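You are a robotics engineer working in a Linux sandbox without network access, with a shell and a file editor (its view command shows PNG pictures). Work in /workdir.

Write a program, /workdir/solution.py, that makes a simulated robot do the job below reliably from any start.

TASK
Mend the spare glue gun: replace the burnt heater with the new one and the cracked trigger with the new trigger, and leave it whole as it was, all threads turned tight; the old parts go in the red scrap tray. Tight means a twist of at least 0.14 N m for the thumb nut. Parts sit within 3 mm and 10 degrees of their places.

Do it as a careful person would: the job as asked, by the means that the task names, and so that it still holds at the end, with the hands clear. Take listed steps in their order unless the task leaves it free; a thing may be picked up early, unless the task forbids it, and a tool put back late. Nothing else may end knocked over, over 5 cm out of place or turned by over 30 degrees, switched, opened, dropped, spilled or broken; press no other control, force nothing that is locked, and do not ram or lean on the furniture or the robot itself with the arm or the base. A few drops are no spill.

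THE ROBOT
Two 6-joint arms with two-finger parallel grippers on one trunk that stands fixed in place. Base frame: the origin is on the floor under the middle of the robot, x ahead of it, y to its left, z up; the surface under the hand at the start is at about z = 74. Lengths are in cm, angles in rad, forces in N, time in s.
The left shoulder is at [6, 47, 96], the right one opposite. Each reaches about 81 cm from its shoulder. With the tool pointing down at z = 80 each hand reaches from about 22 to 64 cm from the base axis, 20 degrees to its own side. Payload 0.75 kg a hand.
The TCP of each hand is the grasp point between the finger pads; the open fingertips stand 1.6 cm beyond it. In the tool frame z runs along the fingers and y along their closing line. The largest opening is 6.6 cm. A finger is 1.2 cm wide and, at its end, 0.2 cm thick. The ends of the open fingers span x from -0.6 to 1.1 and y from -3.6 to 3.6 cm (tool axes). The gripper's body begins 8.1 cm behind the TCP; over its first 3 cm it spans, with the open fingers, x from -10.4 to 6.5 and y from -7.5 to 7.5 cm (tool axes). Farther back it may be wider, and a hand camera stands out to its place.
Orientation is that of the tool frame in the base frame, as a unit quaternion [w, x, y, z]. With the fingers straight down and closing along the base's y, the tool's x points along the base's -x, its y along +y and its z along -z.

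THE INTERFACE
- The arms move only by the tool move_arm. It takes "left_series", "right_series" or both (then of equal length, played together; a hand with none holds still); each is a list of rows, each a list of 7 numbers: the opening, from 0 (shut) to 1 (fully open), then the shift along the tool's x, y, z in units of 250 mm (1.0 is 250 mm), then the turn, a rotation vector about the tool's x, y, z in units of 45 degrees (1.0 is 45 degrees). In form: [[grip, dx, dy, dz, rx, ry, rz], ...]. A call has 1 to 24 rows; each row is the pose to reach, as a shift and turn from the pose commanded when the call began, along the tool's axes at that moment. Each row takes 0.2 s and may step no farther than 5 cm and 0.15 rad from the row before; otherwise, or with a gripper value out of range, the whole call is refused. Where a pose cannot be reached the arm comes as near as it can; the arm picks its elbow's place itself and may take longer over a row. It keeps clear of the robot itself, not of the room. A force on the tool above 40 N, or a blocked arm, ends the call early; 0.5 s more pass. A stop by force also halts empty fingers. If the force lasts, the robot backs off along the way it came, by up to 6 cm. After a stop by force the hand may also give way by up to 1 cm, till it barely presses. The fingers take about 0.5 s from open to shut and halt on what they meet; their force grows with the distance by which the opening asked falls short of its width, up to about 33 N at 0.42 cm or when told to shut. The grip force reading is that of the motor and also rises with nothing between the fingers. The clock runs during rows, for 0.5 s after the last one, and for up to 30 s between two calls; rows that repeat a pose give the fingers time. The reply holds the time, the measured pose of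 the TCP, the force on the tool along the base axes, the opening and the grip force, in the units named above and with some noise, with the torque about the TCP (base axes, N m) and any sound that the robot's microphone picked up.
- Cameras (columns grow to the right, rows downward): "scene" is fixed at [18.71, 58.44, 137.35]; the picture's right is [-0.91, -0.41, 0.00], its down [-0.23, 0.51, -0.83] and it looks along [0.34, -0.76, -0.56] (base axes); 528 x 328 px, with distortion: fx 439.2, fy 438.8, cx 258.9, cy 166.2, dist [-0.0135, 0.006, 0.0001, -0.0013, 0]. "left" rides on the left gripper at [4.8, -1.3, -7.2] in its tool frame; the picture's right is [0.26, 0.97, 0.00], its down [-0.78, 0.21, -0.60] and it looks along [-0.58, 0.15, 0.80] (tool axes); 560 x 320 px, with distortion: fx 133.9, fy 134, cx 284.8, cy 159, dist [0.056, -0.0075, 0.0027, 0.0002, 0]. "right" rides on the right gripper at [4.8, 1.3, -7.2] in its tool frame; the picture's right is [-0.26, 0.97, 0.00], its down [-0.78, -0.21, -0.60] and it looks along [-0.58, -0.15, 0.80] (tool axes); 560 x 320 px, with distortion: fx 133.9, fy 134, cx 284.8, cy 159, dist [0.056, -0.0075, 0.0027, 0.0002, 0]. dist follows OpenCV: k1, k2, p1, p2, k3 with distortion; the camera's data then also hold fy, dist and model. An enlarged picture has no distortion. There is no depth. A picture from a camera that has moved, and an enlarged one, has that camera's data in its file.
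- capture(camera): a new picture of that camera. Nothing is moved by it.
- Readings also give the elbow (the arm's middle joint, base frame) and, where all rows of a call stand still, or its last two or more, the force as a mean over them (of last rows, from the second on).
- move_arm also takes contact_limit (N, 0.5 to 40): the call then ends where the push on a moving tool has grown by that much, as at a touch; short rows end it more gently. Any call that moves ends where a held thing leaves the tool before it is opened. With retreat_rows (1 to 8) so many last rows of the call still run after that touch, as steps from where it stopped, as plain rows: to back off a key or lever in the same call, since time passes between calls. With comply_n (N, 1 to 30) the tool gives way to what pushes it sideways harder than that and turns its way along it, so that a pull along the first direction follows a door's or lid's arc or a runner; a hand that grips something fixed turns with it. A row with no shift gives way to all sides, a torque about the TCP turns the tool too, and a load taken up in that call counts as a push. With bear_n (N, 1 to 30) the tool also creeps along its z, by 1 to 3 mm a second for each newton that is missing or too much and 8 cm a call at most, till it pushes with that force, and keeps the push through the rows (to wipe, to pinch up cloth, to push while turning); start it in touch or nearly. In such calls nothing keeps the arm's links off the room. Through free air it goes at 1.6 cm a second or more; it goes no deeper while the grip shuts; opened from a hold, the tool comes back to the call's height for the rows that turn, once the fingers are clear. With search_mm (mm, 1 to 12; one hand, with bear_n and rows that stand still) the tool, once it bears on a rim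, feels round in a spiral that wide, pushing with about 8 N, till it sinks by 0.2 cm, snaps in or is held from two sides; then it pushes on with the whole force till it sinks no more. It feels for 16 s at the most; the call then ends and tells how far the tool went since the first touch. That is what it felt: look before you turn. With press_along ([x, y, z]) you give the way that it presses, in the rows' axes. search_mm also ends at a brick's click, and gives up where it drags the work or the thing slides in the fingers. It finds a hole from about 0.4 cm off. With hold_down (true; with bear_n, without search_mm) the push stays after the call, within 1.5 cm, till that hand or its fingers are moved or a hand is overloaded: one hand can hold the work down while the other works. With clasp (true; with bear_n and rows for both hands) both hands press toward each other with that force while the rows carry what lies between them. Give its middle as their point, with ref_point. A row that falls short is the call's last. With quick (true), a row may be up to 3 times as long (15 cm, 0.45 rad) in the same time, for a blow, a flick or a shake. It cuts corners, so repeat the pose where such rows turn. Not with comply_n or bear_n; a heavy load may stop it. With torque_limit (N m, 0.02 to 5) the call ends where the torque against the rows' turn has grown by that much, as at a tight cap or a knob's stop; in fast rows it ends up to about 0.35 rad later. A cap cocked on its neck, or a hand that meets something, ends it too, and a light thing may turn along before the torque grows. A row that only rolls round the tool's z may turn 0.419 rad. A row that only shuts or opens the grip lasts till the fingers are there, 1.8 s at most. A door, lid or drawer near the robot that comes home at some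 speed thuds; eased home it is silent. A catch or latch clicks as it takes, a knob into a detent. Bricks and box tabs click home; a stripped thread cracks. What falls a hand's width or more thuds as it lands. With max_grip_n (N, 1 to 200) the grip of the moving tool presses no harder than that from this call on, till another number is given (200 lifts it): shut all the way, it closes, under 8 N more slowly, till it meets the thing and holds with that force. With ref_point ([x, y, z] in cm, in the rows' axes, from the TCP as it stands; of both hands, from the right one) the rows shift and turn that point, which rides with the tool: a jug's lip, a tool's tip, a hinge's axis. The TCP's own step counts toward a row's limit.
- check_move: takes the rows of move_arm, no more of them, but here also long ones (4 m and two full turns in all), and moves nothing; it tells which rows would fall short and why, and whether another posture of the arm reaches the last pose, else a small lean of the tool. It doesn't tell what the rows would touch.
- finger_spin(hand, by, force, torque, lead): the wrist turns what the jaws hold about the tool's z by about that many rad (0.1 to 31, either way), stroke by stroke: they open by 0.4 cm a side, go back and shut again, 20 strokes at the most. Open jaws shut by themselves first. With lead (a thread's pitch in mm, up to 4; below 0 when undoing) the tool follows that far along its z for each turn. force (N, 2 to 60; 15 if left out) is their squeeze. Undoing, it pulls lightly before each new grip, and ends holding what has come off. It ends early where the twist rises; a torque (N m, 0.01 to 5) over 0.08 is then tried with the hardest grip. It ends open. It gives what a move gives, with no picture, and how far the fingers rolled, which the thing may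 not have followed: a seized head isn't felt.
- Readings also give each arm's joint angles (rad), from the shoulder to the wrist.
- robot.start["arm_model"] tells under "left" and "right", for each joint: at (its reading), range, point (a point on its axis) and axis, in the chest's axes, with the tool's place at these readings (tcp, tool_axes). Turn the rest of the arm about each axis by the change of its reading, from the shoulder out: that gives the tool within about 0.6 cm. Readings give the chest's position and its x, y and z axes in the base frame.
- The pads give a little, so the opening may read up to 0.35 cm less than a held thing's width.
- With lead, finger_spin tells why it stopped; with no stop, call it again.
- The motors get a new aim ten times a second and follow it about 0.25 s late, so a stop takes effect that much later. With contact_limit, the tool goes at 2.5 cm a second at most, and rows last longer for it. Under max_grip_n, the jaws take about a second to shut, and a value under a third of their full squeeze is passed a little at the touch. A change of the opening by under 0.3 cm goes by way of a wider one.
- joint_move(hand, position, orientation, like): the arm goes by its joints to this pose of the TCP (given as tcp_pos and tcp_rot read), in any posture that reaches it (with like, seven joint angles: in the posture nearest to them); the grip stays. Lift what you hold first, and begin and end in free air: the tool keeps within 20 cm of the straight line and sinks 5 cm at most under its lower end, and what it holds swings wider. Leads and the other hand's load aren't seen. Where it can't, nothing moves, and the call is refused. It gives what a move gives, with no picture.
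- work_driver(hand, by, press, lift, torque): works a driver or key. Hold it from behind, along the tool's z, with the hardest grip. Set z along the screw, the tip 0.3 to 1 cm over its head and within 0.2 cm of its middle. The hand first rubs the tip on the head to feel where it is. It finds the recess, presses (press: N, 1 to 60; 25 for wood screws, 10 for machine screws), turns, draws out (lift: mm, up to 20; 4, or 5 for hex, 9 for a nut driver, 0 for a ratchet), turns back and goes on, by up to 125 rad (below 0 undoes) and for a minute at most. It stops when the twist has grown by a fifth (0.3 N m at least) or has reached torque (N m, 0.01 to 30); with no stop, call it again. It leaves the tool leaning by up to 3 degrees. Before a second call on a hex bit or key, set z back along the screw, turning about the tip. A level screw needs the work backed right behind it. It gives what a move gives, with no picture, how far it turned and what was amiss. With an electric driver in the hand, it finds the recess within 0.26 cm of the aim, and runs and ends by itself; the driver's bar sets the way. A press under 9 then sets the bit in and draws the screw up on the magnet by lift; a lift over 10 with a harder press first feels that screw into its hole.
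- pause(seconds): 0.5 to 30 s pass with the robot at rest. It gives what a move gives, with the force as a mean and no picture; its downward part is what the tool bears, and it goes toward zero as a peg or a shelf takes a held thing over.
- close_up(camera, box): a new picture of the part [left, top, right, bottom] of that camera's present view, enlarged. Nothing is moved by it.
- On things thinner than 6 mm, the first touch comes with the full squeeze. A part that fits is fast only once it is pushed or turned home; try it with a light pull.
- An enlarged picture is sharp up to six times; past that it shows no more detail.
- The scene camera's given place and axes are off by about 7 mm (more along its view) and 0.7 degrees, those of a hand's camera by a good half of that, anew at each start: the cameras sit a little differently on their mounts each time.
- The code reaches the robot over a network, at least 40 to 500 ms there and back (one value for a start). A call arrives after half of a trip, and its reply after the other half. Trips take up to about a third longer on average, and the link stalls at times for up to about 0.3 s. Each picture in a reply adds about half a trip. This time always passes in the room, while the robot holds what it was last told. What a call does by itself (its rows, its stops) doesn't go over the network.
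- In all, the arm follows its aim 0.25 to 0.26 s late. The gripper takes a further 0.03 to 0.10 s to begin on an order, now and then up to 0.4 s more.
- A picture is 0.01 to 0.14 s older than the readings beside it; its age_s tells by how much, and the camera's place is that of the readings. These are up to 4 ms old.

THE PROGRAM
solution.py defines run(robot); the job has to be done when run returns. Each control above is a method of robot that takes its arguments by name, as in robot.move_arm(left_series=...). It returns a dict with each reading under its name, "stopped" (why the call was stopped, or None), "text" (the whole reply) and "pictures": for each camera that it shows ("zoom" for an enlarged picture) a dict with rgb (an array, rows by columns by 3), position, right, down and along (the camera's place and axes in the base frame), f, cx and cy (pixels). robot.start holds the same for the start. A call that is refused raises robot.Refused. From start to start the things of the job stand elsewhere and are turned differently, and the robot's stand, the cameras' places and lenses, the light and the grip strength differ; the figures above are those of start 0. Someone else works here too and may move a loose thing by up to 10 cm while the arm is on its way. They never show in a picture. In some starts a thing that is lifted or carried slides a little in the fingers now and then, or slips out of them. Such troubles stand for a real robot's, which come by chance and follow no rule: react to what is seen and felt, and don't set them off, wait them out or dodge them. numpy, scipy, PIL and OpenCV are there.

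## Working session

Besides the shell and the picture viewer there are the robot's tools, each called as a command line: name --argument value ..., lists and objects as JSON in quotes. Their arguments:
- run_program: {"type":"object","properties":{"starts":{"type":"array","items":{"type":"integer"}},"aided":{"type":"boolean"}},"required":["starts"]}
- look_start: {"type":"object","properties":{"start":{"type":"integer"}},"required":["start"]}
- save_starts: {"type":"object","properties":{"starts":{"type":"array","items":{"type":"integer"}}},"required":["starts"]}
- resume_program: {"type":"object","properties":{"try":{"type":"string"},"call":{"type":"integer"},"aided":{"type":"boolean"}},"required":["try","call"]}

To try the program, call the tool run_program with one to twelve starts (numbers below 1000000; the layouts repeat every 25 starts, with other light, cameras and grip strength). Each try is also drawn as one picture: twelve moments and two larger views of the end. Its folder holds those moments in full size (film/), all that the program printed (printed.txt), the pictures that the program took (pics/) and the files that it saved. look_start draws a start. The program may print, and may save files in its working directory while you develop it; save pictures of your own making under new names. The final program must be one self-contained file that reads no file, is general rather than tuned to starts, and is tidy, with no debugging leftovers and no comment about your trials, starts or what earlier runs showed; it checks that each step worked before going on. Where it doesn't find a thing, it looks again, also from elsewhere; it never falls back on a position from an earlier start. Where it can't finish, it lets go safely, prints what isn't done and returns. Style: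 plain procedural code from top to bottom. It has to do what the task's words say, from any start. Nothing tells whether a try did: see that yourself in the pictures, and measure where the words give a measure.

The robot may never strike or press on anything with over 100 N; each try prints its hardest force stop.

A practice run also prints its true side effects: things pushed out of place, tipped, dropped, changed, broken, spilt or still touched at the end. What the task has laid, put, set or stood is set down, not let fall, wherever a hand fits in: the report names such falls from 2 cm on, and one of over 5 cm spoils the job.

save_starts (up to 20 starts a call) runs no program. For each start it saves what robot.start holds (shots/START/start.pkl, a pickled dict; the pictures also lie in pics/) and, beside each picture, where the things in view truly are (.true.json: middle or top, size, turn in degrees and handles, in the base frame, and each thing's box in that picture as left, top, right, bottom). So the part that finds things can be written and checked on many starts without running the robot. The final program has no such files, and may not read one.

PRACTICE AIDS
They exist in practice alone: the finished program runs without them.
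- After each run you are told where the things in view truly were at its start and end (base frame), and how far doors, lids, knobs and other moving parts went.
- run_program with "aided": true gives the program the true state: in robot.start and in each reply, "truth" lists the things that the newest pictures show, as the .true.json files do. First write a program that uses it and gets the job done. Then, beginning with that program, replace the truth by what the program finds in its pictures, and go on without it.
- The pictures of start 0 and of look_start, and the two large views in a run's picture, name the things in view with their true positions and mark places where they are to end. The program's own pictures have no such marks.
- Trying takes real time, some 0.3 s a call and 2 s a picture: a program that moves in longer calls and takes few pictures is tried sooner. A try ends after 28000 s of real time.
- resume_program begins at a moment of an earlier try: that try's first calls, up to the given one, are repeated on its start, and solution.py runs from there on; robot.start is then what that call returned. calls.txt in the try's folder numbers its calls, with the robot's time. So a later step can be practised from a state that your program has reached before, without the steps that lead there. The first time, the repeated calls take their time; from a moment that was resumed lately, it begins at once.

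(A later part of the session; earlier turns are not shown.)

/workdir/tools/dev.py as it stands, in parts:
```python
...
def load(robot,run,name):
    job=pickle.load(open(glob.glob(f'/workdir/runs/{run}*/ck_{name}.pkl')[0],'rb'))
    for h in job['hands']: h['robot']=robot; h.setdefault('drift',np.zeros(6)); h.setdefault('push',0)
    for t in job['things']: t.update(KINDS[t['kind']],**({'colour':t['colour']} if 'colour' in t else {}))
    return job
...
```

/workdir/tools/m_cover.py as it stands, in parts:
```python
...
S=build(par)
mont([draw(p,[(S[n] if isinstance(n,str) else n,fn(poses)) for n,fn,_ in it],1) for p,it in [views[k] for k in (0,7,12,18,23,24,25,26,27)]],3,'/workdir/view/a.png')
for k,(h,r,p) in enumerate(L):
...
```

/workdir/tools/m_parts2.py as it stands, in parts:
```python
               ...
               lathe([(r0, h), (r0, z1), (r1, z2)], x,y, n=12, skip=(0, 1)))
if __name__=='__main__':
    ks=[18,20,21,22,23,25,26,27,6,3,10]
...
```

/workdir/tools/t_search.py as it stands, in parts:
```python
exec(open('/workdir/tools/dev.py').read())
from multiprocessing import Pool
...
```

run_program --starts '[1,5,9,11]'

```text
start 1: the program ran to its end; ended at 929 s after 637 calls; force stops 1, the hardest at 40 N; side effects: none; picture: runs/028_start1/film.png
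truly, at the start (base frame, cm): new heater middle [52.1, -20.8, 76.2], turned 36.0 degrees; new trigger middle [54.4, -2.9, 76.2], turned -179.0 degrees; glue gun cover middle [43.2, -0.7, 77.3], turned -90.0 degrees; thumb nut middle [49.4, -1.5, 78.7], turned -90.0 degrees; thumb nut middle [38.8, -6.2, 78.7], turned -90.0 degrees; burnt heater middle [48.2, 4.4, 76.5], turned -90.0 degrees; cracked trigger middle [43.2, -1.6, 76.4], turned -90.0 degrees; red scrap tray top [36.5, -22.9, 75.6], turned 154.0 degrees; red scrap tray middle [36.5, -22.9, 76.4], turned -26.0 degrees; glue gun body middle [43.2, -0.8, 77.1], turned -90.0 degrees; beige project board middle [40.5, 0.0, 75.0], turned -90.0 degrees
truly, at the end (base frame, cm): new heater middle [48.1, 4.6, 76.5], turned -89.0 degrees; new trigger middle [43.2, -1.5, 76.4], turned -88.0 degrees; glue gun cover middle [43.3, -0.5, 77.3], turned -89.0 degrees; thumb nut middle [50.1, 0.2, 79.0], turned -19.0 degrees; thumb nut middle [48.8, -15.7, 75.8], turned -142.0 degrees; burnt heater middle [33.9, -20.7, 76.6], turned 64.0 degrees; cracked trigger middle [40.0, -26.0, 76.6], turned 3.0 degrees; red scrap tray top [36.8, -23.0, 75.6], turned 154.0 degrees; red scrap tray middle [36.8, -23.0, 76.4], turned -26.0 degrees
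ardest at 40 N  
   [608] move_arm clock: 885.7 | left hand out of reach, approached as far as the arm can: row 1 (row 1: the arm is stretched; short by 0.6 cm and 0.087 rad) | stops so far: 1, the hardest at 40 N  
   [609] move_arm clock: 886.8 | left hand out of reach, approached as far as the arm can: row 2 (row 2: the arm is stretched; short by 0.5 cm and 0.035 rad) | stops so far: 1, the hardest at 40 N  
   [610] move_arm clock: 887.7 | left hand out of reach, approached as far as the arm can: row 1 (row 1: the arm is stretched; short by 0.7 cm and 0.07 rad) | stops so far: 1, the hardest at 40 N  
   [612] move_arm clock: 891.1 | left hand out of reach, approached as far as the arm can: row 12 (row 12: the arm is stretched; short by 1.1 cm and 0.087 rad) | stops so far: 1, the hardest at 40 N  
   [613] move_arm clock: 895.8 | stops so far: 1, the hardest at 40 N  
   [615] move_arm clock: 900.4 | stops so far: 1, the hardest at 40 N  
   [617] move_arm clock: 904.2 | stops so far: 1, the hardest at 40 N  
   [619] move_arm clock: 908.2 | stops so far: 1, the hardest at 40 N  
   [620] move_arm clock: 910.7 | stops so far: 1, the hardest at 40 N  
   [622] move_arm clock: 912.9 | stops so far: 1, the hardest at 40 N  
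   [624] move_arm clock: 915.4 | stops so far: 1, the hardest at 40 N  
   [625] move_arm clock: 916.4 | left hand out of reach, approached as far as the arm can: row 1 (row 1: joint 6 at its end (1 is at the shoulder); short by 0.1 cm and 0.122 rad) | stops so far: 1, the hardest at 40 N  
   [626] move_arm clock: 917.2 | left hand out of reach, approached as far as the arm can: row 1 (row 1: joint 6 at its end (1 is at the shoulder); short by 4.6 cm and 0.0 rad) | stops so far: 1, the hardest at 40 N  
   [628] move_arm clock: 918.4 | left hand out of reach, approached as far as the arm can: row 1 (row 1: joint 6 at its end (1 is at the shoulder); short by 0.1 cm and 0.332 rad) | stops so far: 1, the hardest at 40 N  
   [629] move_arm clock: 919.3 | stops so far: 1, the hardest at 40 N  
   [630] move_arm clock: 922.0 | stops so far: 1, the hardest at 40 N  
   [632] move_arm clock: 924.1 | stops so far: 1, the hardest at 40 N  
   [634] move_arm clock: 926.3 | stops so far: 1, the hardest at 40 N  
Stopped: the upper nut isn't to be seen.
   [636] move_arm clock: 927.4 | stops so far: 1, the hardest at 40 N  
   [637] move_arm clock: 929.1 | stops so far: 1, the hardest at 40 N  
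Not done: do up the upper nut, do up the lower nut

start 5: the program ran to its end; ended at 806 s after 544 calls; force stops 0; side effects: gun body was pushed out of place; picture: runs/028_start5/film.png
truly, at the start (base frame, cm): new heater middle [60.0, -25.2, 76.2], turned 92.0 degrees; new trigger middle [48.9, -19.0, 76.2], turned -29.0 degrees; glue gun cover middle [48.2, -5.7, 77.3], turned -90.0 degrees; thumb nut middle [54.4, -6.5, 78.7], turned -90.0 degrees; thumb nut middle [43.8, -11.2, 78.7], turned -90.0 degrees; burnt heater middle [53.2, -0.6, 76.5], turned -90.0 degrees; cracked trigger middle [48.2, -6.6, 76.4], turned -90.0 degrees; red scrap tray top [36.4, -24.0, 75.6], turned 86.0 degrees; red scrap tray middle [36.4, -24.0, 76.4], turned -94.0 degrees; glue gun body middle [48.2, -5.8, 77.1], turned -90.0 degrees; beige project board middle [45.5, -5.0, 75.0], turned -90.0 degrees
truly, at the end (base frame, cm): new heater middle [51.1, 2.1, 77.7], turned -81.0 degrees; new trigger middle [47.1, -4.6, 77.4], turned -81.0 degrees; stick feeder middle [52.6, -7.0, 76.8], turned -81.0 degrees; trigger link middle [51.3, -6.3, 77.9], turned -30.0 degrees; glue gun cover middle [38.0, -2.0, 76.0], turned 99.0 degrees; thumb nut middle [53.3, -20.4, 75.8], turned -125.0 degrees; thumb nut middle [49.7, -24.9, 75.8], turned -144.0 degrees; burnt heater middle [37.0, -20.7, 76.6], turned -4.0 degrees; cracked trigger middle [36.9, -28.0, 76.6], turned -63.0 degrees; red scrap tray top [36.4, -24.0, 75.6], turned 86.0 degrees; red scrap tray middle [36.4, -24.0, 76.4], turned -94.0 degrees
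.5  9.6 -6.3] 0.64
   lower [-0.51  0.19 -0.12] ([-0.05, 0.22, 0.37], 1.0) ([-0.02, 0.11, 0.14], 5.1)
   see cover [-0.95 -8.88 -0.07] rv[   0.7   -0.3 -179.7] 0.74 loose [-0.92 -8.84  0.01] rv[   4.3    1.1 -179.6] 0.83
  plan cover right [40.39  0.12 77.21] rv[178.7  17.7  -0.4] [49.17 -5.41 76.34] rv[ -0.   -0.  -90.4] True 719.7
   see cover [-1.05 -8.84 -0.02] rv[   0.7   -0.6 -179.5] 0.79 loose [-1.01 -8.85  0.19] rv[   3.8    0.7 -179.6] 0.85
   gripped cover 4.27 [-0.01 -0.   -0.1 ] [0.01 0.02 0.22] [ 0.94  1.09  0.72 -0.    1.34 -2.4 ]
   load [-0.14 -0.04  0.01] rv[-0.1 -0.1 -0.6] 0.73 loose [ 0.06  0.17 -0.11] rv[-1.7 -0.4  0.5] 0.71
   gun [49.17 -5.41 75.09] rv[ -0.    0.  -90.4] 0.23
Again: the gun doesn't show under the cover
  plan cover right [ 53.4  -14.31  82.33] rv[  16.8 -179.1    0.3] [49.17 -5.41 76.35] rv[ -0.    0.  -90.4] True 733.4
   load [-0. -0.  0.] rv[-0. -0.  0.] 0.75 loose [ 0.    0.01 -0.08] rv[-1.5 -0.5 -0.2] 0.7
   gun [49.17 -5.41 75.15] rv[  0.   -0.  -90.4] 0.18
   load [-0.01 -0.02  0.  ] rv[-0.  -0.1  0.1] 0.71 loose [ 0.01  0.02 -0.07] rv[-0.5 -0.5 -0.3] 0.72
   lower [ 0.01 -0.03  0.2 ] ([0.04, 0.04, 2.41], 0.3) ([0.06, 0.06, 2.14], 1.9) ([0.17, 0.0, 1.9], 2.2) ([0.23, 0.03, 1.63], 3.8) ([0.26, 0.04, 1.47], 8.1)
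   load [ 0.    0.22 -0.01] rv[ 0.6  0.7 -1.2] 0.49 loose [ 0.01 -0.01  0.04] rv[-0.3 -4.3  0.1] 0.7
   lower [ 0.06  0.03 -0.06] ([0.02, 0.14, 2.58], 0.8) ([0.01, 0.13, 1.96], 1.2) ([0.06, 0.05, 1.71], 2.2) ([0.13, 0.05, 1.41], 6.1) ([0.14, 0.06, 1.4], 8.1)
   load [ 0.    0.19 -0.01] rv[ 0.6  0.7 -0.7] 0.47 loose [ 0.04 -0.   -0.1 ] rv[-1.5 -5.3 -0.7] 0.7
   lower [-0.   -0.02 -0.07] ([0.08, 0.13, 2.45], -0.1) ([0.01, 0.12, 2.15], -2.0) ([0.04, -0.07, 1.71], 3.2) ([0.11, -0.05, 1.62], 6.4)
   load [0.01 0.03 0.  ] rv[ 0.1 -0.1  0.4] 0.31 loose [-0.03 -0.01  0.09] rv[ 0.6 -4.9  0.2] 0.67
Again: the cover has shifted in the fingers
Stopped: the cover didn't get to its place.
  plan cover right [ 49.48 -12.    81.6 ] rv[  28.6 -168.1    4.8] [38.77 -2.92 75.11] rv[-0.  -0.  97.7] True 773.6
   load [-0.01 -0.01 -0.  ] rv[0.2 0.1 0. ] 0.62 loose [ 0.05  0.01 -0.05] rv[-0.4 -1.3 -0.3] 0.64
   lower [-0.04 -0.04 -0.04] ([-0.03, 0.01, 0.2], 0.6) ([-0.02, 0.07, -0.06], 1.5) ([0.05, 0.19, -0.17], 3.8) ([0.12, 0.26, -0.21], 7.5)
   see cover [-4.75 -8.94 -0.06] rv[   0.4   -0.2 -179.8] 0.56 loose [-4.78 -8.94 -0.22] rv[ -0.1  -1.5 179.9] 0.57
Not done: put back the cover, do up the upper nut, do up the lower nut

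start 9: the program ran to its end; ended at 447 s after 278 calls; force stops 0; side effects: none; picture: runs/028_start9/film.png
truly, at the start (base frame, cm): new heater middle [52.5, 3.2, 76.2], turned 115.0 degrees; new trigger middle [45.4, -4.2, 76.2], turned -157.0 degrees; glue gun cover middle [38.2, 8.8, 77.3], turned -45.0 degrees; thumb nut middle [43.1, 12.7, 78.7], turned -45.0 degrees; thumb nut middle [38.9, 1.8, 78.7], turned -45.0 degrees; burnt heater middle [38.0, 16.0, 76.5], turned -45.0 degrees; cracked trigger middle [38.8, 8.2, 76.4], turned -45.0 degrees; red scrap tray top [61.6, -9.8, 75.6], turned 104.0 degrees; beige project board middle [35.7, 7.4, 75.0], turned -45.0 degrees; glue gun body middle [38.2, 8.8, 77.1], turned -45.0 degrees; red scrap tray middle [61.6, -9.8, 76.4], turned -76.0 degrees; glue gun leaflet middle [64.6, 21.1, 87.3], turned -43.0 degrees
truly, at the end (base frame, cm): new heater middle [52.5, 3.2, 76.2], turned 115.0 degrees; new trigger middle [45.5, -4.2, 76.2], turned -157.0 degrees; stick feeder middle [44.7, 9.4, 76.5], turned -45.0 degrees; glue gun cover middle [27.4, 24.2, 76.0], turned -45.0 degrees; thumb nut middle [50.0, 13.2, 75.8], turned -110.0 degrees; thumb nut middle [31.5, 2.7, 75.8], turned 164.0 degrees; burnt heater middle [32.8, -4.1, 76.2], turned 166.0 degrees; cracked trigger middle [38.8, 8.2, 76.4], turned -43.0 degrees; red scrap tray top [61.6, -9.8, 75.6], turned 104.0 degrees; beige project board middle [35.7, 7.4, 75.0], turned -45.0 degrees; glue gun body middle [38.2, 8.9, 77.1], turned -45.0 degrees; red scrap tray middle [61.6, -9.8, 76.4], turned -76.0 degrees; glue gun leaflet middle [64.6, 21.1, 87.3], turned -43.0 degrees
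[-0.04, 0.01, 0.09], 0.4) ([-0.02, -0.04, -0.07], 4.9) ([0.03, -0.1, -0.09], 7.5)
   see burnt heater [  4.39 -13.37  -0.08] rv[  -0.1   -0.2 -149.8] 0.68 loose [  4.36 -13.45  -0.18] rv[  -1.1   -2.5 -149.8] 0.77
  plan burnt heater right [32.12 -3.56 77.9 ] rv[173.  -21.6  31.9] [ 62.19 -13.28  75.5 ] rv[  -0.    -0.  -136.9] True 393.3
   [232] move_arm clock: 397.3 | left hand out of reach, approached as far as the arm can: row 3 (row 3: joint 6 at its end (1 is at the shoulder); short by 0.1 cm and 0.384 rad)  
   [234] move_arm clock: 402.6 | right hand out of reach, approached as far as the arm can: row 16 (row 16: the arm would meet the other arm; short by 0.5 cm and 0.0 rad)  
   [236] move_arm clock: 403.8 | right hand out of reach, approached as far as the arm can: row 1 (row 1: the arm would meet the other arm; short by 0.6 cm and 0.0 rad)  
   see burnt heater [  4.39 -13.37  -0.08] rv[  -0.1   -0.2 -149.8] 0.0 loose [  4.39 -13.37  -0.08] rv[  -0.1   -0.2 -149.8] 0.0
Again: the burnt heater isn't where it was
   inspect burnt heater [32.57 -3.6  75.11] rv[  0.2   1.2 165.9] 1 0.81
  plan burnt heater right [31.81 -3.39 77.79] rv[173.2 -21.5  32.1] [ 62.19 -13.28  75.5 ] rv[  -0.    -0.  -136.9] True 415.0
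   [243] move_arm clock: 418.1 | right hand out of reach, approached as far as the arm can: row 5 (row 5: the arm would meet the other arm; short by 0.0 cm and 0.349 rad)  
   see burnt heater [  3.94 -13.37  -0.18] rv[  -0.     0.  -150.6] 0.9 loose [  3.89 -13.44  -0.13] rv[  -1.5   -2.1 -150. ] 0.9
Again: the fingers don't get round the burnt heater
  plan burnt heater right [31.79 -3.23 77.8 ] rv[172.8 -22.9  32. ] [ 62.19 -13.28  75.5 ] rv[  -0.    -0.  -136.9] True 429.0
   see burnt heater [  3.96 -13.39  -0.18] rv[  -0.1   -0.  -150.2] 0.87 loose [  3.92 -13.44  -0.19] rv[  -0.3   -3.5 -149.9] 0.91
Again: the fingers don't get round the burnt heater
Stopped: the burnt heater didn't get to its place.
   [278] move_arm clock: 447.4 | stops so far: 1 | stopped in row 8 (left hand): the arm was blocked (hand on the other arm); the commanded pose is now the measured one STOP: stopped in row 8 (left hand): the arm was blocked (hand on the other arm); the commanded pose is now the measured one
The hands aren't clear: the right hand was stopped on its way.
Not done: scrap the burnt heater, scrap the cracked trigger, put in the new heater, put in the new trigger, put back the link, put back the cover, do up the upper nut, do up the lower nut

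start 11: the program ran to its end; ended at 461 s after 302 calls; force stops 0; side effects: none; picture: runs/028_start11/film.png
truly, at the start (base frame, cm): new heater middle [43.4, -11.5, 76.2], turned 80.0 degrees; new trigger middle [48.1, -36.4, 75.0], turned 6.0 degrees; glue gun cover middle [33.2, -5.7, 77.3], turned -90.0 degrees; thumb nut middle [39.4, -6.5, 78.7], turned -90.0 degrees; thumb nut middle [28.8, -11.2, 78.7], turned -90.0 degrees; burnt heater middle [38.2, -0.6, 76.5], turned -90.0 degrees; cracked trigger middle [33.2, -6.6, 76.4], turned -90.0 degrees; red scrap tray top [33.2, -29.4, 75.6], turned -14.0 degrees; red scrap tray middle [33.2, -29.4, 76.4], turned 166.0 degrees; beige project board middle [30.5, -5.0, 75.0], turned -90.0 degrees; glue gun body middle [33.2, -5.8, 77.1], turned -90.0 degrees; glue gun leaflet middle [59.8, 4.8, 87.3], turned -91.0 degrees
truly, at the end (base frame, cm): new heater middle [38.3, -0.4, 76.5], turned -90.0 degrees; new trigger middle [48.1, -36.4, 75.0], turned 6.0 degrees; stick feeder middle [38.3, -9.8, 76.5], turned -90.0 degrees; trigger link middle [28.7, -16.5, 75.6], turned 31.0 degrees; glue gun cover middle [31.3, 11.4, 76.0], turned -61.0 degrees; thumb nut middle [34.2, -16.6, 75.8], turned 166.0 degrees; thumb nut middle [38.3, -18.9, 75.8], turned -70.0 degrees; burnt heater middle [33.6, -25.6, 76.6], turned 165.0 degrees; cracked trigger middle [36.9, -31.5, 76.6], turned 16.0 degrees; red scrap tray top [33.3, -29.3, 75.6], turned -14.0 degrees; red scrap tray middle [33.3, -29.3, 76.4], turned 166.0 degrees; glue gun body middle [33.3, -5.6, 77.1], turned -90.0 degrees
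.11  4.86  0.28] rv[-2.7  0.9 -0.4] 0.78
   gripped burnt heater 1.94 [-0.04 -0.04 -0.05] [0.05 0.1  0.18] [ 1.    0.96  0.95 -0.    1.23  2.55]
   load [ 0.01  0.02 -0.02] rv[-0.2 -0.1  0.4] 0.67 loose [-0.01  0.01  0.15] rv[ 1.  -0.4 -0.3] 0.81
   lower [0.04 0.02 0.06] ([-0.06, -0.03, 0.17], 0.4) ([0.17, 0.1, 0.02], 6.4)
   see burnt heater [19.91 -0.54  0.27] rv[  -0.4    0.  -105.6] 0.83 loose [19.94 -0.52  0.27] rv[   2.7    1.4 -105.7] 0.84
## checkpoint 07 at call 240, t=378.0
   next: scrap cracked trigger 
  plan cracked trigger right [31.06 -3.72 77.74] rv[179.6 -11.9  -0. ] [ 34.88 -27.75  75.51] rv[ 0.4  0.2 16.2] True 378.0
   gun [31.4  -3.77 75.22] rv[  0.1   0.1 -88.6] 0.79
   see cracked trigger [0.45 2.16 0.35] rv[ 0.1 -0.   1.2] 0.66 loose [0.43 2.24 0.36] rv[3.6 0.7 1.5] 0.8
   gripped cracked trigger 1.44 [ 0.03 -0.08 -0.08] [-0.01 -0.13 -0.24] [ 1.07  0.72  1.46 -0.06  0.92 -1.93]
   load [-0.02  0.12 -0.02] rv[-0.7  0.1  1.3] 0.75 loose [ 0.12  0.01 -0.02] rv[ 0.2 -1.5 -1.3] 0.77
   lower [0.17 0.03 0.07] ([-0.06, 0.11, 0.21], 2.4) ([-0.03, 0.13, 0.11], 15.2)
   see cracked trigger [23.71  3.1   0.49] rv[  0.4  -0.1 104.9] 0.77 loose [23.71  3.11  0.49] rv[  1.1  -0.9 104.8] 0.8
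## checkpoint 06 at call 269, t=416.8
   next: put in new heater 
  plan new heater right [41.92 -7.6  77.72] rv[-117.3  136.6    0. ] [36.25  0.36 75.53] rv[  0.1   0.1 -88.6] True 416.8
   see new heater [ 4.46 10.42 -0.25] rv[ -0.1   0.  170.3] 0.56 loose [ 4.52 10.39  0.03] rv[  1.    3.1 169.5] 0.82
   gripped new heater 1.92 [0.08 0.02 0.12] [-0.02 -0.03  0.  ] [ 0.81  0.85  1.17  0.04  1.13 -0.62]
   load [ 0.02  0.04 -0.01] rv[-0.3  0.2  0.8] 0.7 loose [-0.05  0.03  0.06] rv[ 1.7  0.7 -0.4] 0.77
   gun [31.31 -3.68 75.24] rv[ -0.   -0.  -88.8] 0.74
   load [ 0.01 -0.01 -0.01] rv[-0.2 -0.  -0.1] 0.72 loose [-0.01 -0.    0.03] rv[ 1.4 -0.1  0.2] 0.76
   gun [31.37 -3.74 75.26] rv[  0.    0.  -88.8] 0.76
   lower [-0.01 -0.04 -0.18] ([-0.03, -0.06, 0.8], 0.8) ([0.02, -0.03, 0.42], -0.4) ([-0.05, -0.05, -0.06], 1.2) ([0.04, 0.12, -0.07], 3.8) ([0.12, 0.19, -0.12], 12.2)
   gun [31.32 -3.68 75.18] rv[ -0.   -0.  -88.7] 0.69
   see new heater [-4.16  5.02  0.3 ] rv[-0.   0.   0.6] 0.66 loose [-4.11  4.87  0.05] rv[-4.6  0.5 -0.2] 0.89
Again: the new heater doesn't sit right
Stopped: no hand gets a grip on the new heater.
Not done: put in the new heater, put in the new trigger, put back the link, put back the cover, do up the upper nut, do up the lower nut
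```

```bash
cd /workdir && cat runs/028_start1/printed.txt | cut -c1-210 | awk '/checkpoint 02/{f=1} f' | head -60; echo ......; grep -n "checkpoint\|Again\|inspect\|trued" runs/028_start1/printed.txt | cut -c1-150
```

```text
## checkpoint 02 at call 487, t=726.7
   next: do up upper nut 
  plan upper nut right [ 44.8  -12.86  77.06] rv[ -44.5 -159.4   -5.9] [48.92 -1.96 78.74] rv[ 0.  -0.1  0.3] True 726.7
   see upper nut [11.14  1.3  -0.1 ] rv[  0.3   0.1 174. ] 0.61 loose [11.12  1.29 -0.03] rv[  1.    1.4 172.4] 0.66
   gripped upper nut 1.89 [0.02 0.04 0.06] [ 0.04 -0.01 -0.18] [0.63 0.87 1.21 0.28 1.16 1.12]
   load [-0.    0.01 -0.  ] rv[ 0.  -0.   0.1] 0.75 loose [ 0.   -0.01  0.02] rv[-0.1  0.6 -0.2] 0.76
   gun [42.78 -1.16 75.34] rv[ -0.    0.  -89.4] 0.77
   load [-0.  0.  0.] rv[ 0. -0.  0.] 0.75 loose [ 0.01 -0.   -0.  ] rv[-0.1  0.5 -0.1] 0.76
   gun [42.82 -1.17 75.38] rv[  0.    0.  -89.2] 0.69
   lower [-0.01 -0.   -0.05] ([0.01, 0.12, 0.35], 0.0) ([0.01, 0.08, 0.17], 7.0)
   gun [42.81 -0.99 75.39] rv[ -0.    0.  -89.2] 0.58
   see upper nut [0.72 6.3  3.42] rv[-0.  0. 90.] 0.25 loose [0.65 6.27 3.52] rv[-1.8  2.8 90.3] 0.23
Again: the upper nut doesn't lie where it was put
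   inspect upper nut [50.19  0.31 76.4 ] rv[-0.9 92.6 -1.8] 93 0.41
   inspect upper nut [51.63  0.54 76.11] rv[100.3  -0.1   0.1] 100 0.27
   inspect upper nut [50.62  0.17 76.51] rv[-1.1 91.5 -1.9] 91 0.37
   inspect upper nut [50.33  0.59 76.47] rv[ 0.1 93.  -2.1] 93 0.37
   [540] move_arm clock: 805.5 | left hand out of reach, approached as far as the arm can: row 14 (row 14: joint 6 at its end (1 is at the shoulder); short by 0.2 cm and 0.157 rad)  
   [543] move_arm clock: 807.2 | left hand out of reach, approached as far as the arm can: row 1 (row 1: joint 6 at its end (1 is at the shoulder); short by 0.0 cm and 0.384 rad)  
   [547] move_arm clock: 812.3 | left hand out of reach, approached as far as the arm can: row 6 (row 6: joint 6 at its end (1 is at the shoulder); short by 0.2 cm and 0.087 rad)  
   [551] move_arm clock: 818.6 | left hand out of reach, approached as far as the arm can: row 10 (row 10: joint 6 at its end (1 is at the shoulder); short by 1.9 cm and 0.087 rad)  
   [553] move_arm clock: 819.8 | left hand out of reach, approached as far as the arm can: row 1 (row 1: joint 6 at its end (1 is at the shoulder); short by 0.1 cm and 0.384 rad)  
   trued [43.29 -1.61 75.19] rv[ -0.   -0.  -91.7] 0.061 3
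   [555] move_arm clock: 821.5 | left hand out of reach, approached as far as the arm can: row 1 (row 1: joint 6 at its end (1 is at the shoulder); short by 0.3 cm and 0.14 rad)  
   [556] move_arm clock: 823.5 | left hand out of reach, approached as far as the arm can: row 7 (row 7: the arm is stretched; short by 0.7 cm and 0.087 rad)  
   [558] move_arm clock: 825.4 | left hand out of reach, approached as far as the arm can: row 3 (row 3: joint 2, 6 at its end (1 is at the shoulder); short by 0.1 cm and 0.332 rad)  
   [559] move_arm clock: 826.3 | left hand out of reach, approached as far as the arm can: row 1 (row 1: joint 2, 3, 6 at its end (1 is at the shoulder); short by 0.8 cm and 0.14 rad)  
   [562] move_arm clock: 831.4 | right hand out of reach, approached as far as the arm can: row 6 (row 6: the arm would meet the other arm; short by 0.5 cm and 0.0 rad)  
   [565] move_arm clock: 836.5 | left hand out of reach, approached as far as the arm can: row 1 (row 1: joint 6 at its end (1 is at the shoulder); short by 0.1 cm and 0.384 rad)  
   [566] move_arm clock: 837.4 | left hand out of reach, approached as far as the arm can: row 1 (row 1: joint 6 at its end (1 is at the shoulder); short by 2.8 cm and 0.035 rad)  
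   [568] move_arm clock: 838.6 | left hand out of reach, approached as far as the arm can: row 1 (row 1: joint 2, 6 at its end (1 is at the shoulder); short by 0.1 cm and 0.384 rad)  
   [569] move_arm clock: 839.7 | left hand out of reach, approached as far as the arm can: row 1 (row 1: joint 6 at its end (1 is at the shoulder); short by 3.4 cm and 0.017 rad)  
   [570] move_arm clock: 841.9 | right hand out of reach, approached as far as the arm can: row 6 (row 6: joint 2, 3 at its end (1 is at the shoulder); short by 4.1 cm and 0.07 rad)  
   [572] move_arm clock: 843.3 | right hand out of reach, approached as far as the arm can: row 2 (row 2: the arm is stretched; short by 4.5 cm and 0.07 rad)  
   [574] move_arm clock: 844.5 | right hand out of reach, approached as far as the arm can: row 1 (row 1: joint 2 at its end (1 is at the shoulder); short by 4.3 cm and 0.07 rad)  
   [575] move_arm clock: 845.5 | left hand out of reach, approached as far as the arm can: row 1 (row 1: joint 2, 3, 6 at its end (1 is at the shoulder); short by 0.1 cm and 0.367 rad)  
   [576] move_arm clock: 846.4 | left hand out of reach, approached as far as the arm can: row 1 (row 1: joint 2, 6 at its end (1 is at the shoulder); short by 1.8 cm and 0.14 rad)  
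   [578] move_arm clock: 847.6 | left hand out of reach, approached as far as the arm can: row 1 (row 1: joint 2, 3, 6 at its end (1 is at the shoulder); short by 0.1 cm and 0.384 rad)  
   [579] move_arm clock: 849.3 | left hand out of reach, approached as far as the arm can: row 4 (row 4: the arm is stretched; short by 2.9 cm and 0.017 rad)  
   [580] move_arm clock: 850.2 | right hand out of reach, approached as far as the arm can: row 1 (row 1: the arm is stretched; short by 4.4 cm and 0.017 rad)  
   [582] move_arm clock: 851.5 | right hand out of reach, approached as far as the arm can: row 1 (row 1: joint 2 at its end (1 is at the shoulder); short by 2.1 cm and 0.035 rad) | stops so far: 1, the hardest
Again: the right hand was stopped on its way
   [583] move_arm clock: 855.2 | stops so far: 1, the hardest at 40 N  
   [585] move_arm clock: 858.6 | stops so far: 1, the hardest at 40 N  
   inspect upper nut [50.19  0.1  76.29] rv[-7.7 81.7  6.5] 82 0.35
   [587] move_arm clock: 860.7 | stops so far: 1, the hardest at 40 N  
   [589] move_arm clock: 863.0 | stops so far: 1, the hardest at 40 N  
   [591] move_arm clock: 866.3 | stops so far: 1, the hardest at 40 N  
   inspect upper nut [50.59  0.33 75.73] rv[-6.3 91.7  3. ] 92 0.34
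   [593] move_arm clock: 868.7 | stops so far: 1, the hardest at 40 N  
   [595] move_arm clock: 870.8 | stops so far: 1, the hardest at 40 N  
   [597] move_arm clock: 874.1 | stops so far: 1, the hardest at 40 N  
   inspect upper nut [50.66  0.13 76.11] rv[-8.5 92.3  7.5] 93 0.31
   [599] joint_move clock: 875.4 | stops so far: 1, the hardest at 40 N  
   [600] joint_move clock: 876.3 | stops so far: 1, the hardest at 40 N  
   [601] move_arm clock: 879.6 | stops so far: 1, the hardest at 40 N  
   [602] move_arm clock: 880.9 | left hand out of reach, approached as far as the arm can: row 1 (row 1: joint 3, 6 at its end (1 is at the shoulder); short by 0.2 cm and 0.14 rad) | stops so far: 1, the hardes
   [603] move_arm clock: 881.9 | left hand out of reach, approached as far as the arm can: row 2 (row 2: the arm is stretched; short by 4.0 cm and 0.052 rad) | stops so far: 1, the hardest at 40 N  
   [605] move_arm clock: 883.3 | left hand out of reach, approached as far as the arm can: row 1 (row 1: joint 3, 6 at its end (1 is at the shoulder); short by 1.2 cm and 0.07 rad) | stops so far: 1, the hardes
   [606] move_arm clock: 884.4 | left hand out of reach, approached as far as the arm can: row 2 (row 2: the arm is stretched; short by 0.5 cm and 0.07 rad) | stops so far: 1, the hardest at 40 N  
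......
1:   inspect glue gun [42.69  0.45 75.73] rv[  2.4   2.5 -88.8] 3 0.86
2:   trued [42.68 -1.43 75.21] rv[ -0.   -0.  -90.6] 0.032 6
3:   inspect scrap tray [ 35.61 -23.46  75.07] rv[  0.3  -0.2 152.9] 0 0.8
4:## checkpoint 14 at call 26, t=42.8
6:   inspect new heater [ 52.24 -20.77  75.15] rv[ 0.7  1.5 35.6] 2 0.82
7:## checkpoint 13 at call 30, t=49.4
9:   inspect new trigger [54.32 -5.95 75.22] rv[   0.1    0.1 -179.5] 0 0.85
10:## checkpoint 12 at call 34, t=56.1
95:## checkpoint 11 at call 133, t=306.4
136:## checkpoint 10 at call 189, t=405.6
145:## checkpoint 09 at call 220, t=437.6
154:## checkpoint 08 at call 244, t=466.8
163:## checkpoint 07 at call 271, t=499.8
172:## checkpoint 06 at call 297, t=529.4
193:## checkpoint 05 at call 363, t=597.4
211:## checkpoint 04 at call 409, t=653.7
225:## checkpoint 03 at call 438, t=680.1
238:## checkpoint 02 at call 487, t=726.7
250:Again: the upper nut doesn't lie where it was put
251:   inspect upper nut [50.19  0.31 76.4 ] rv[-0.9 92.6 -1.8] 93 0.41
252:   inspect upper nut [51.63  0.54 76.11] rv[100.3  -0.1   0.1] 100 0.27
253:   inspect upper nut [50.62  0.17 76.51] rv[-1.1 91.5 -1.9] 91 0.37
254:   inspect upper nut [50.33  0.59 76.47] rv[ 0.1 93.  -2.1] 93 0.37
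260:   trued [43.29 -1.61 75.19] rv[ -0.   -0.  -91.7] 0.061 3
279:Again: the right hand was stopped on its way
282:   inspect upper nut [50.19  0.1  76.29] rv[-7.7 81.7  6.5] 82 0.35
286:   inspect upper nut [50.59  0.33 75.73] rv[-6.3 91.7  3. ] 92 0.34
290:   inspect upper nut [50.66  0.13 76.11] rv[-8.5 92.3  7.5] 93 0.31
```

View /workdir/runs/028_start1/film.png

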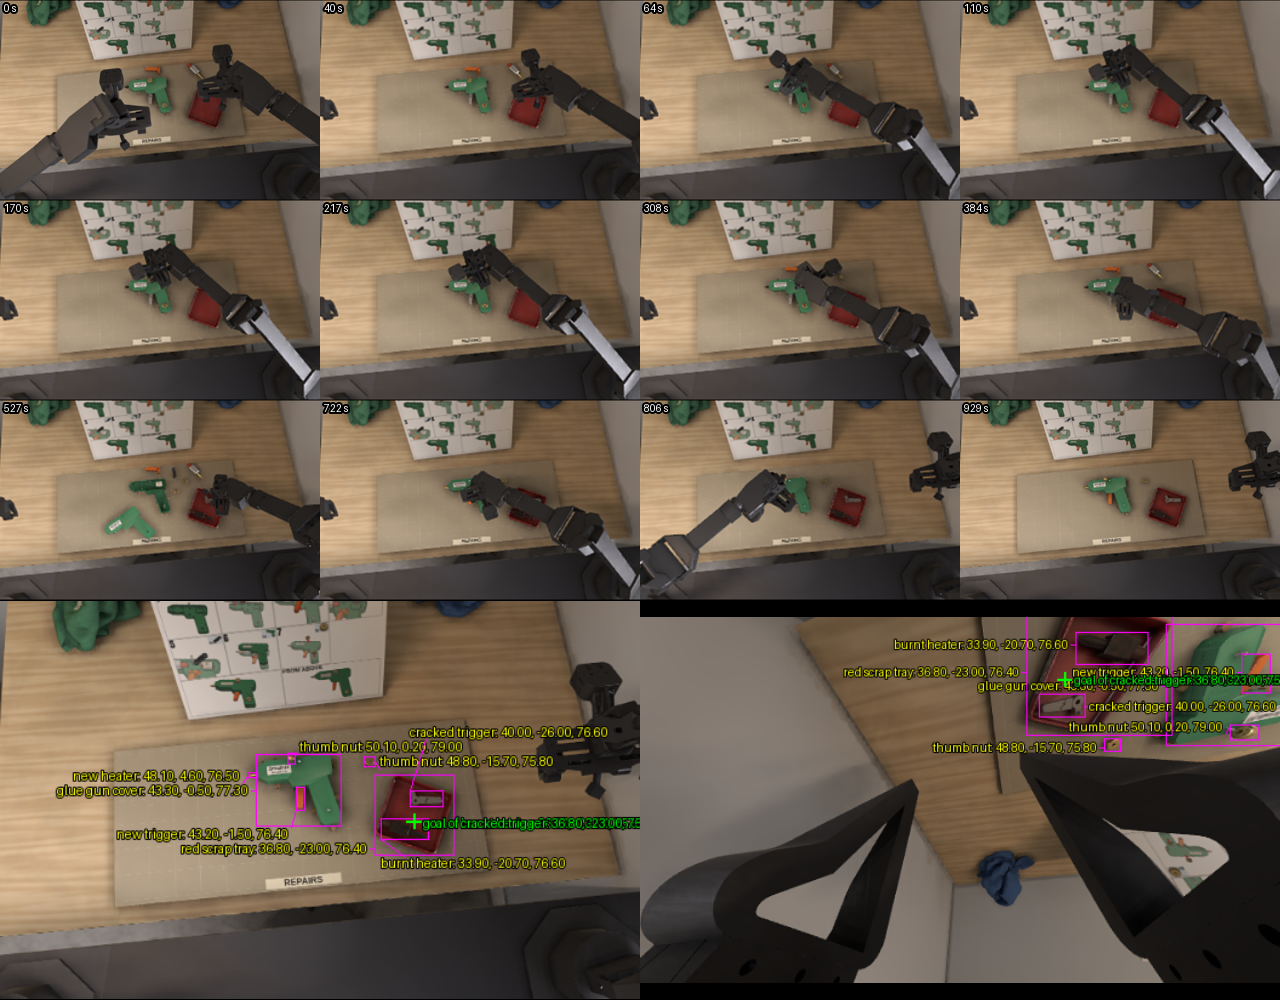

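```bash
cd /workdir && cat > tools/vp.py <<'EOF'
"""view logged pictures: vp.py run i j k ..."""
import sys
exec(open('/workdir/tools/dev.py').read())
def pics_of(run): return pickle.load(open(glob.glob(f'/workdir/runs/{run}/pics.pkl')[0],'rb'))
def sheet(ims,cols=2,name='view/a.png'):
    h=max(i.shape[0] for i in ims); w=max(i.shape[1] for i in ims)
    out=np.zeros((h*((len(ims)+cols-1)//cols),w*cols,3),'u1')
    for k,i in enumerate(ims): out[k//cols*h:k//cols*h+i.shape[0],k%cols*w:k%cols*w+i.shape[1]]=i
    cv2.imwrite('/workdir/'+name,out)
def plain(p,label=''):
    im=(255*(p['rgb'][:,:,::-1]/255.)**.7).astype('u1').copy(); cv2.putText(im,label,(4,16),0,.5,(255,255,255),1); return im
if __name__=='__main__':
    P=pics_of(sys.argv[1])
    if len(sys.argv)==2:
        for k,p in enumerate(P): print(k,p['hand'],p['tool'][:3,3].round(1),p['opening'],round(p['f']))
    else: sheet([plain(P[int(k)],k) for k in sys.argv[2:]],2 if len(sys.argv)<7 else 3)
EOF
python3 tools/vp.py 028_start1 | sed -n 55,100p; grep -h "lower \[" runs/028_start*/printed.txt | wc -l
```

```text
54 right [31.9  3.3 79.7] 5.56 237
55 right [46.8 -4.7 80.4] 2.34 275
56 right [ 52.  -12.8  81.3] 1.04 640
57 right [ 51.8 -12.4  78.8] 2.42 740
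58 right [47.5  1.6 78.9] 3.32 254
59 right [ 33.8 -19.4  82.7] 1.94 312
60 right [ 33.8 -19.4  82.7] 1.94 268
61 right [ 33.8 -19.6  80.6] 3.29 388
62 right [42.4 -1.4 80.2] 2.69 261
63 right [ 38.4 -27.1  81.8] 1.4 436
64 right [ 38.4 -27.1  81.8] 1.4 277
65 right [ 38.2 -27.   80.7] 2.69 510
66 right [ 52.5 -20.7  79.7] 3.28 334
67 right [ 51.6 -23.8  82.7] 1.93 291
68 right [ 51.3 -23.7  80.2] 3.3 335
69 right [ 51.2 -24.1  80.1] 3.3 384
70 right [47.4  2.2 82.2] 1.93 282
71 right [47.6  1.9 79.6] 1.93 258
72 right [47.9  2.2 80.3] 1.93 263
73 right [47.9  2.  80.3] 3.32 299
74 right [54.4 -4.1 80.1] 2.71 427
75 right [ 52.7 -21.2  81.9] 1.41 574
76 right [ 52.7 -21.4  80.4] 2.75 419
77 right [ 52.7 -20.   80. ] 2.75 497
78 right [41.9 -1.5 81.8] 1.41 260
79 right [42.  -1.6 79.6] 1.41 248
80 right [42.  -1.4 80.6] 2.71 261
81 right [42.  -1.4 80.6] 2.71 256
82 right [ 51.8 -12.5  78.9] 2.41 716
83 right [46.1 -4.3 81.8] 1.0 352
84 right [46.4 -4.2 80.3] 1.0 328
85 right [46.4 -4.3 80.8] 2.42 335
86 right [31.6  3.4 79.9] 5.59 240
87 right [37.8 -1.8 82. ] 4.25 217
88 right [41.6 -5.8 81.7] 4.25 218
89 right [41.9 -6.  82. ] 4.25 219
90 right [42.  -5.7 81.1] 5.57 237
91 right [ 44.8 -12.9  79.1] 3.24 793
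92 right [48.3 -2.8 81.4] 1.89 288
93 right [48.6 -2.5 81.4] 1.89 302
94 right [48.5 -2.6 82.7] 3.28 322
95 right [49.4 -1.  83.8] 6.59 314
96 right [49.3 -1.3 83.7] 6.59 375
97 right [49.2 -1.2 93.3] 6.59 275
98 right [48.9 -1.3 83.2] 6.59 335
99 right [50.1 -2.2 83.7] 6.59 403
44
```

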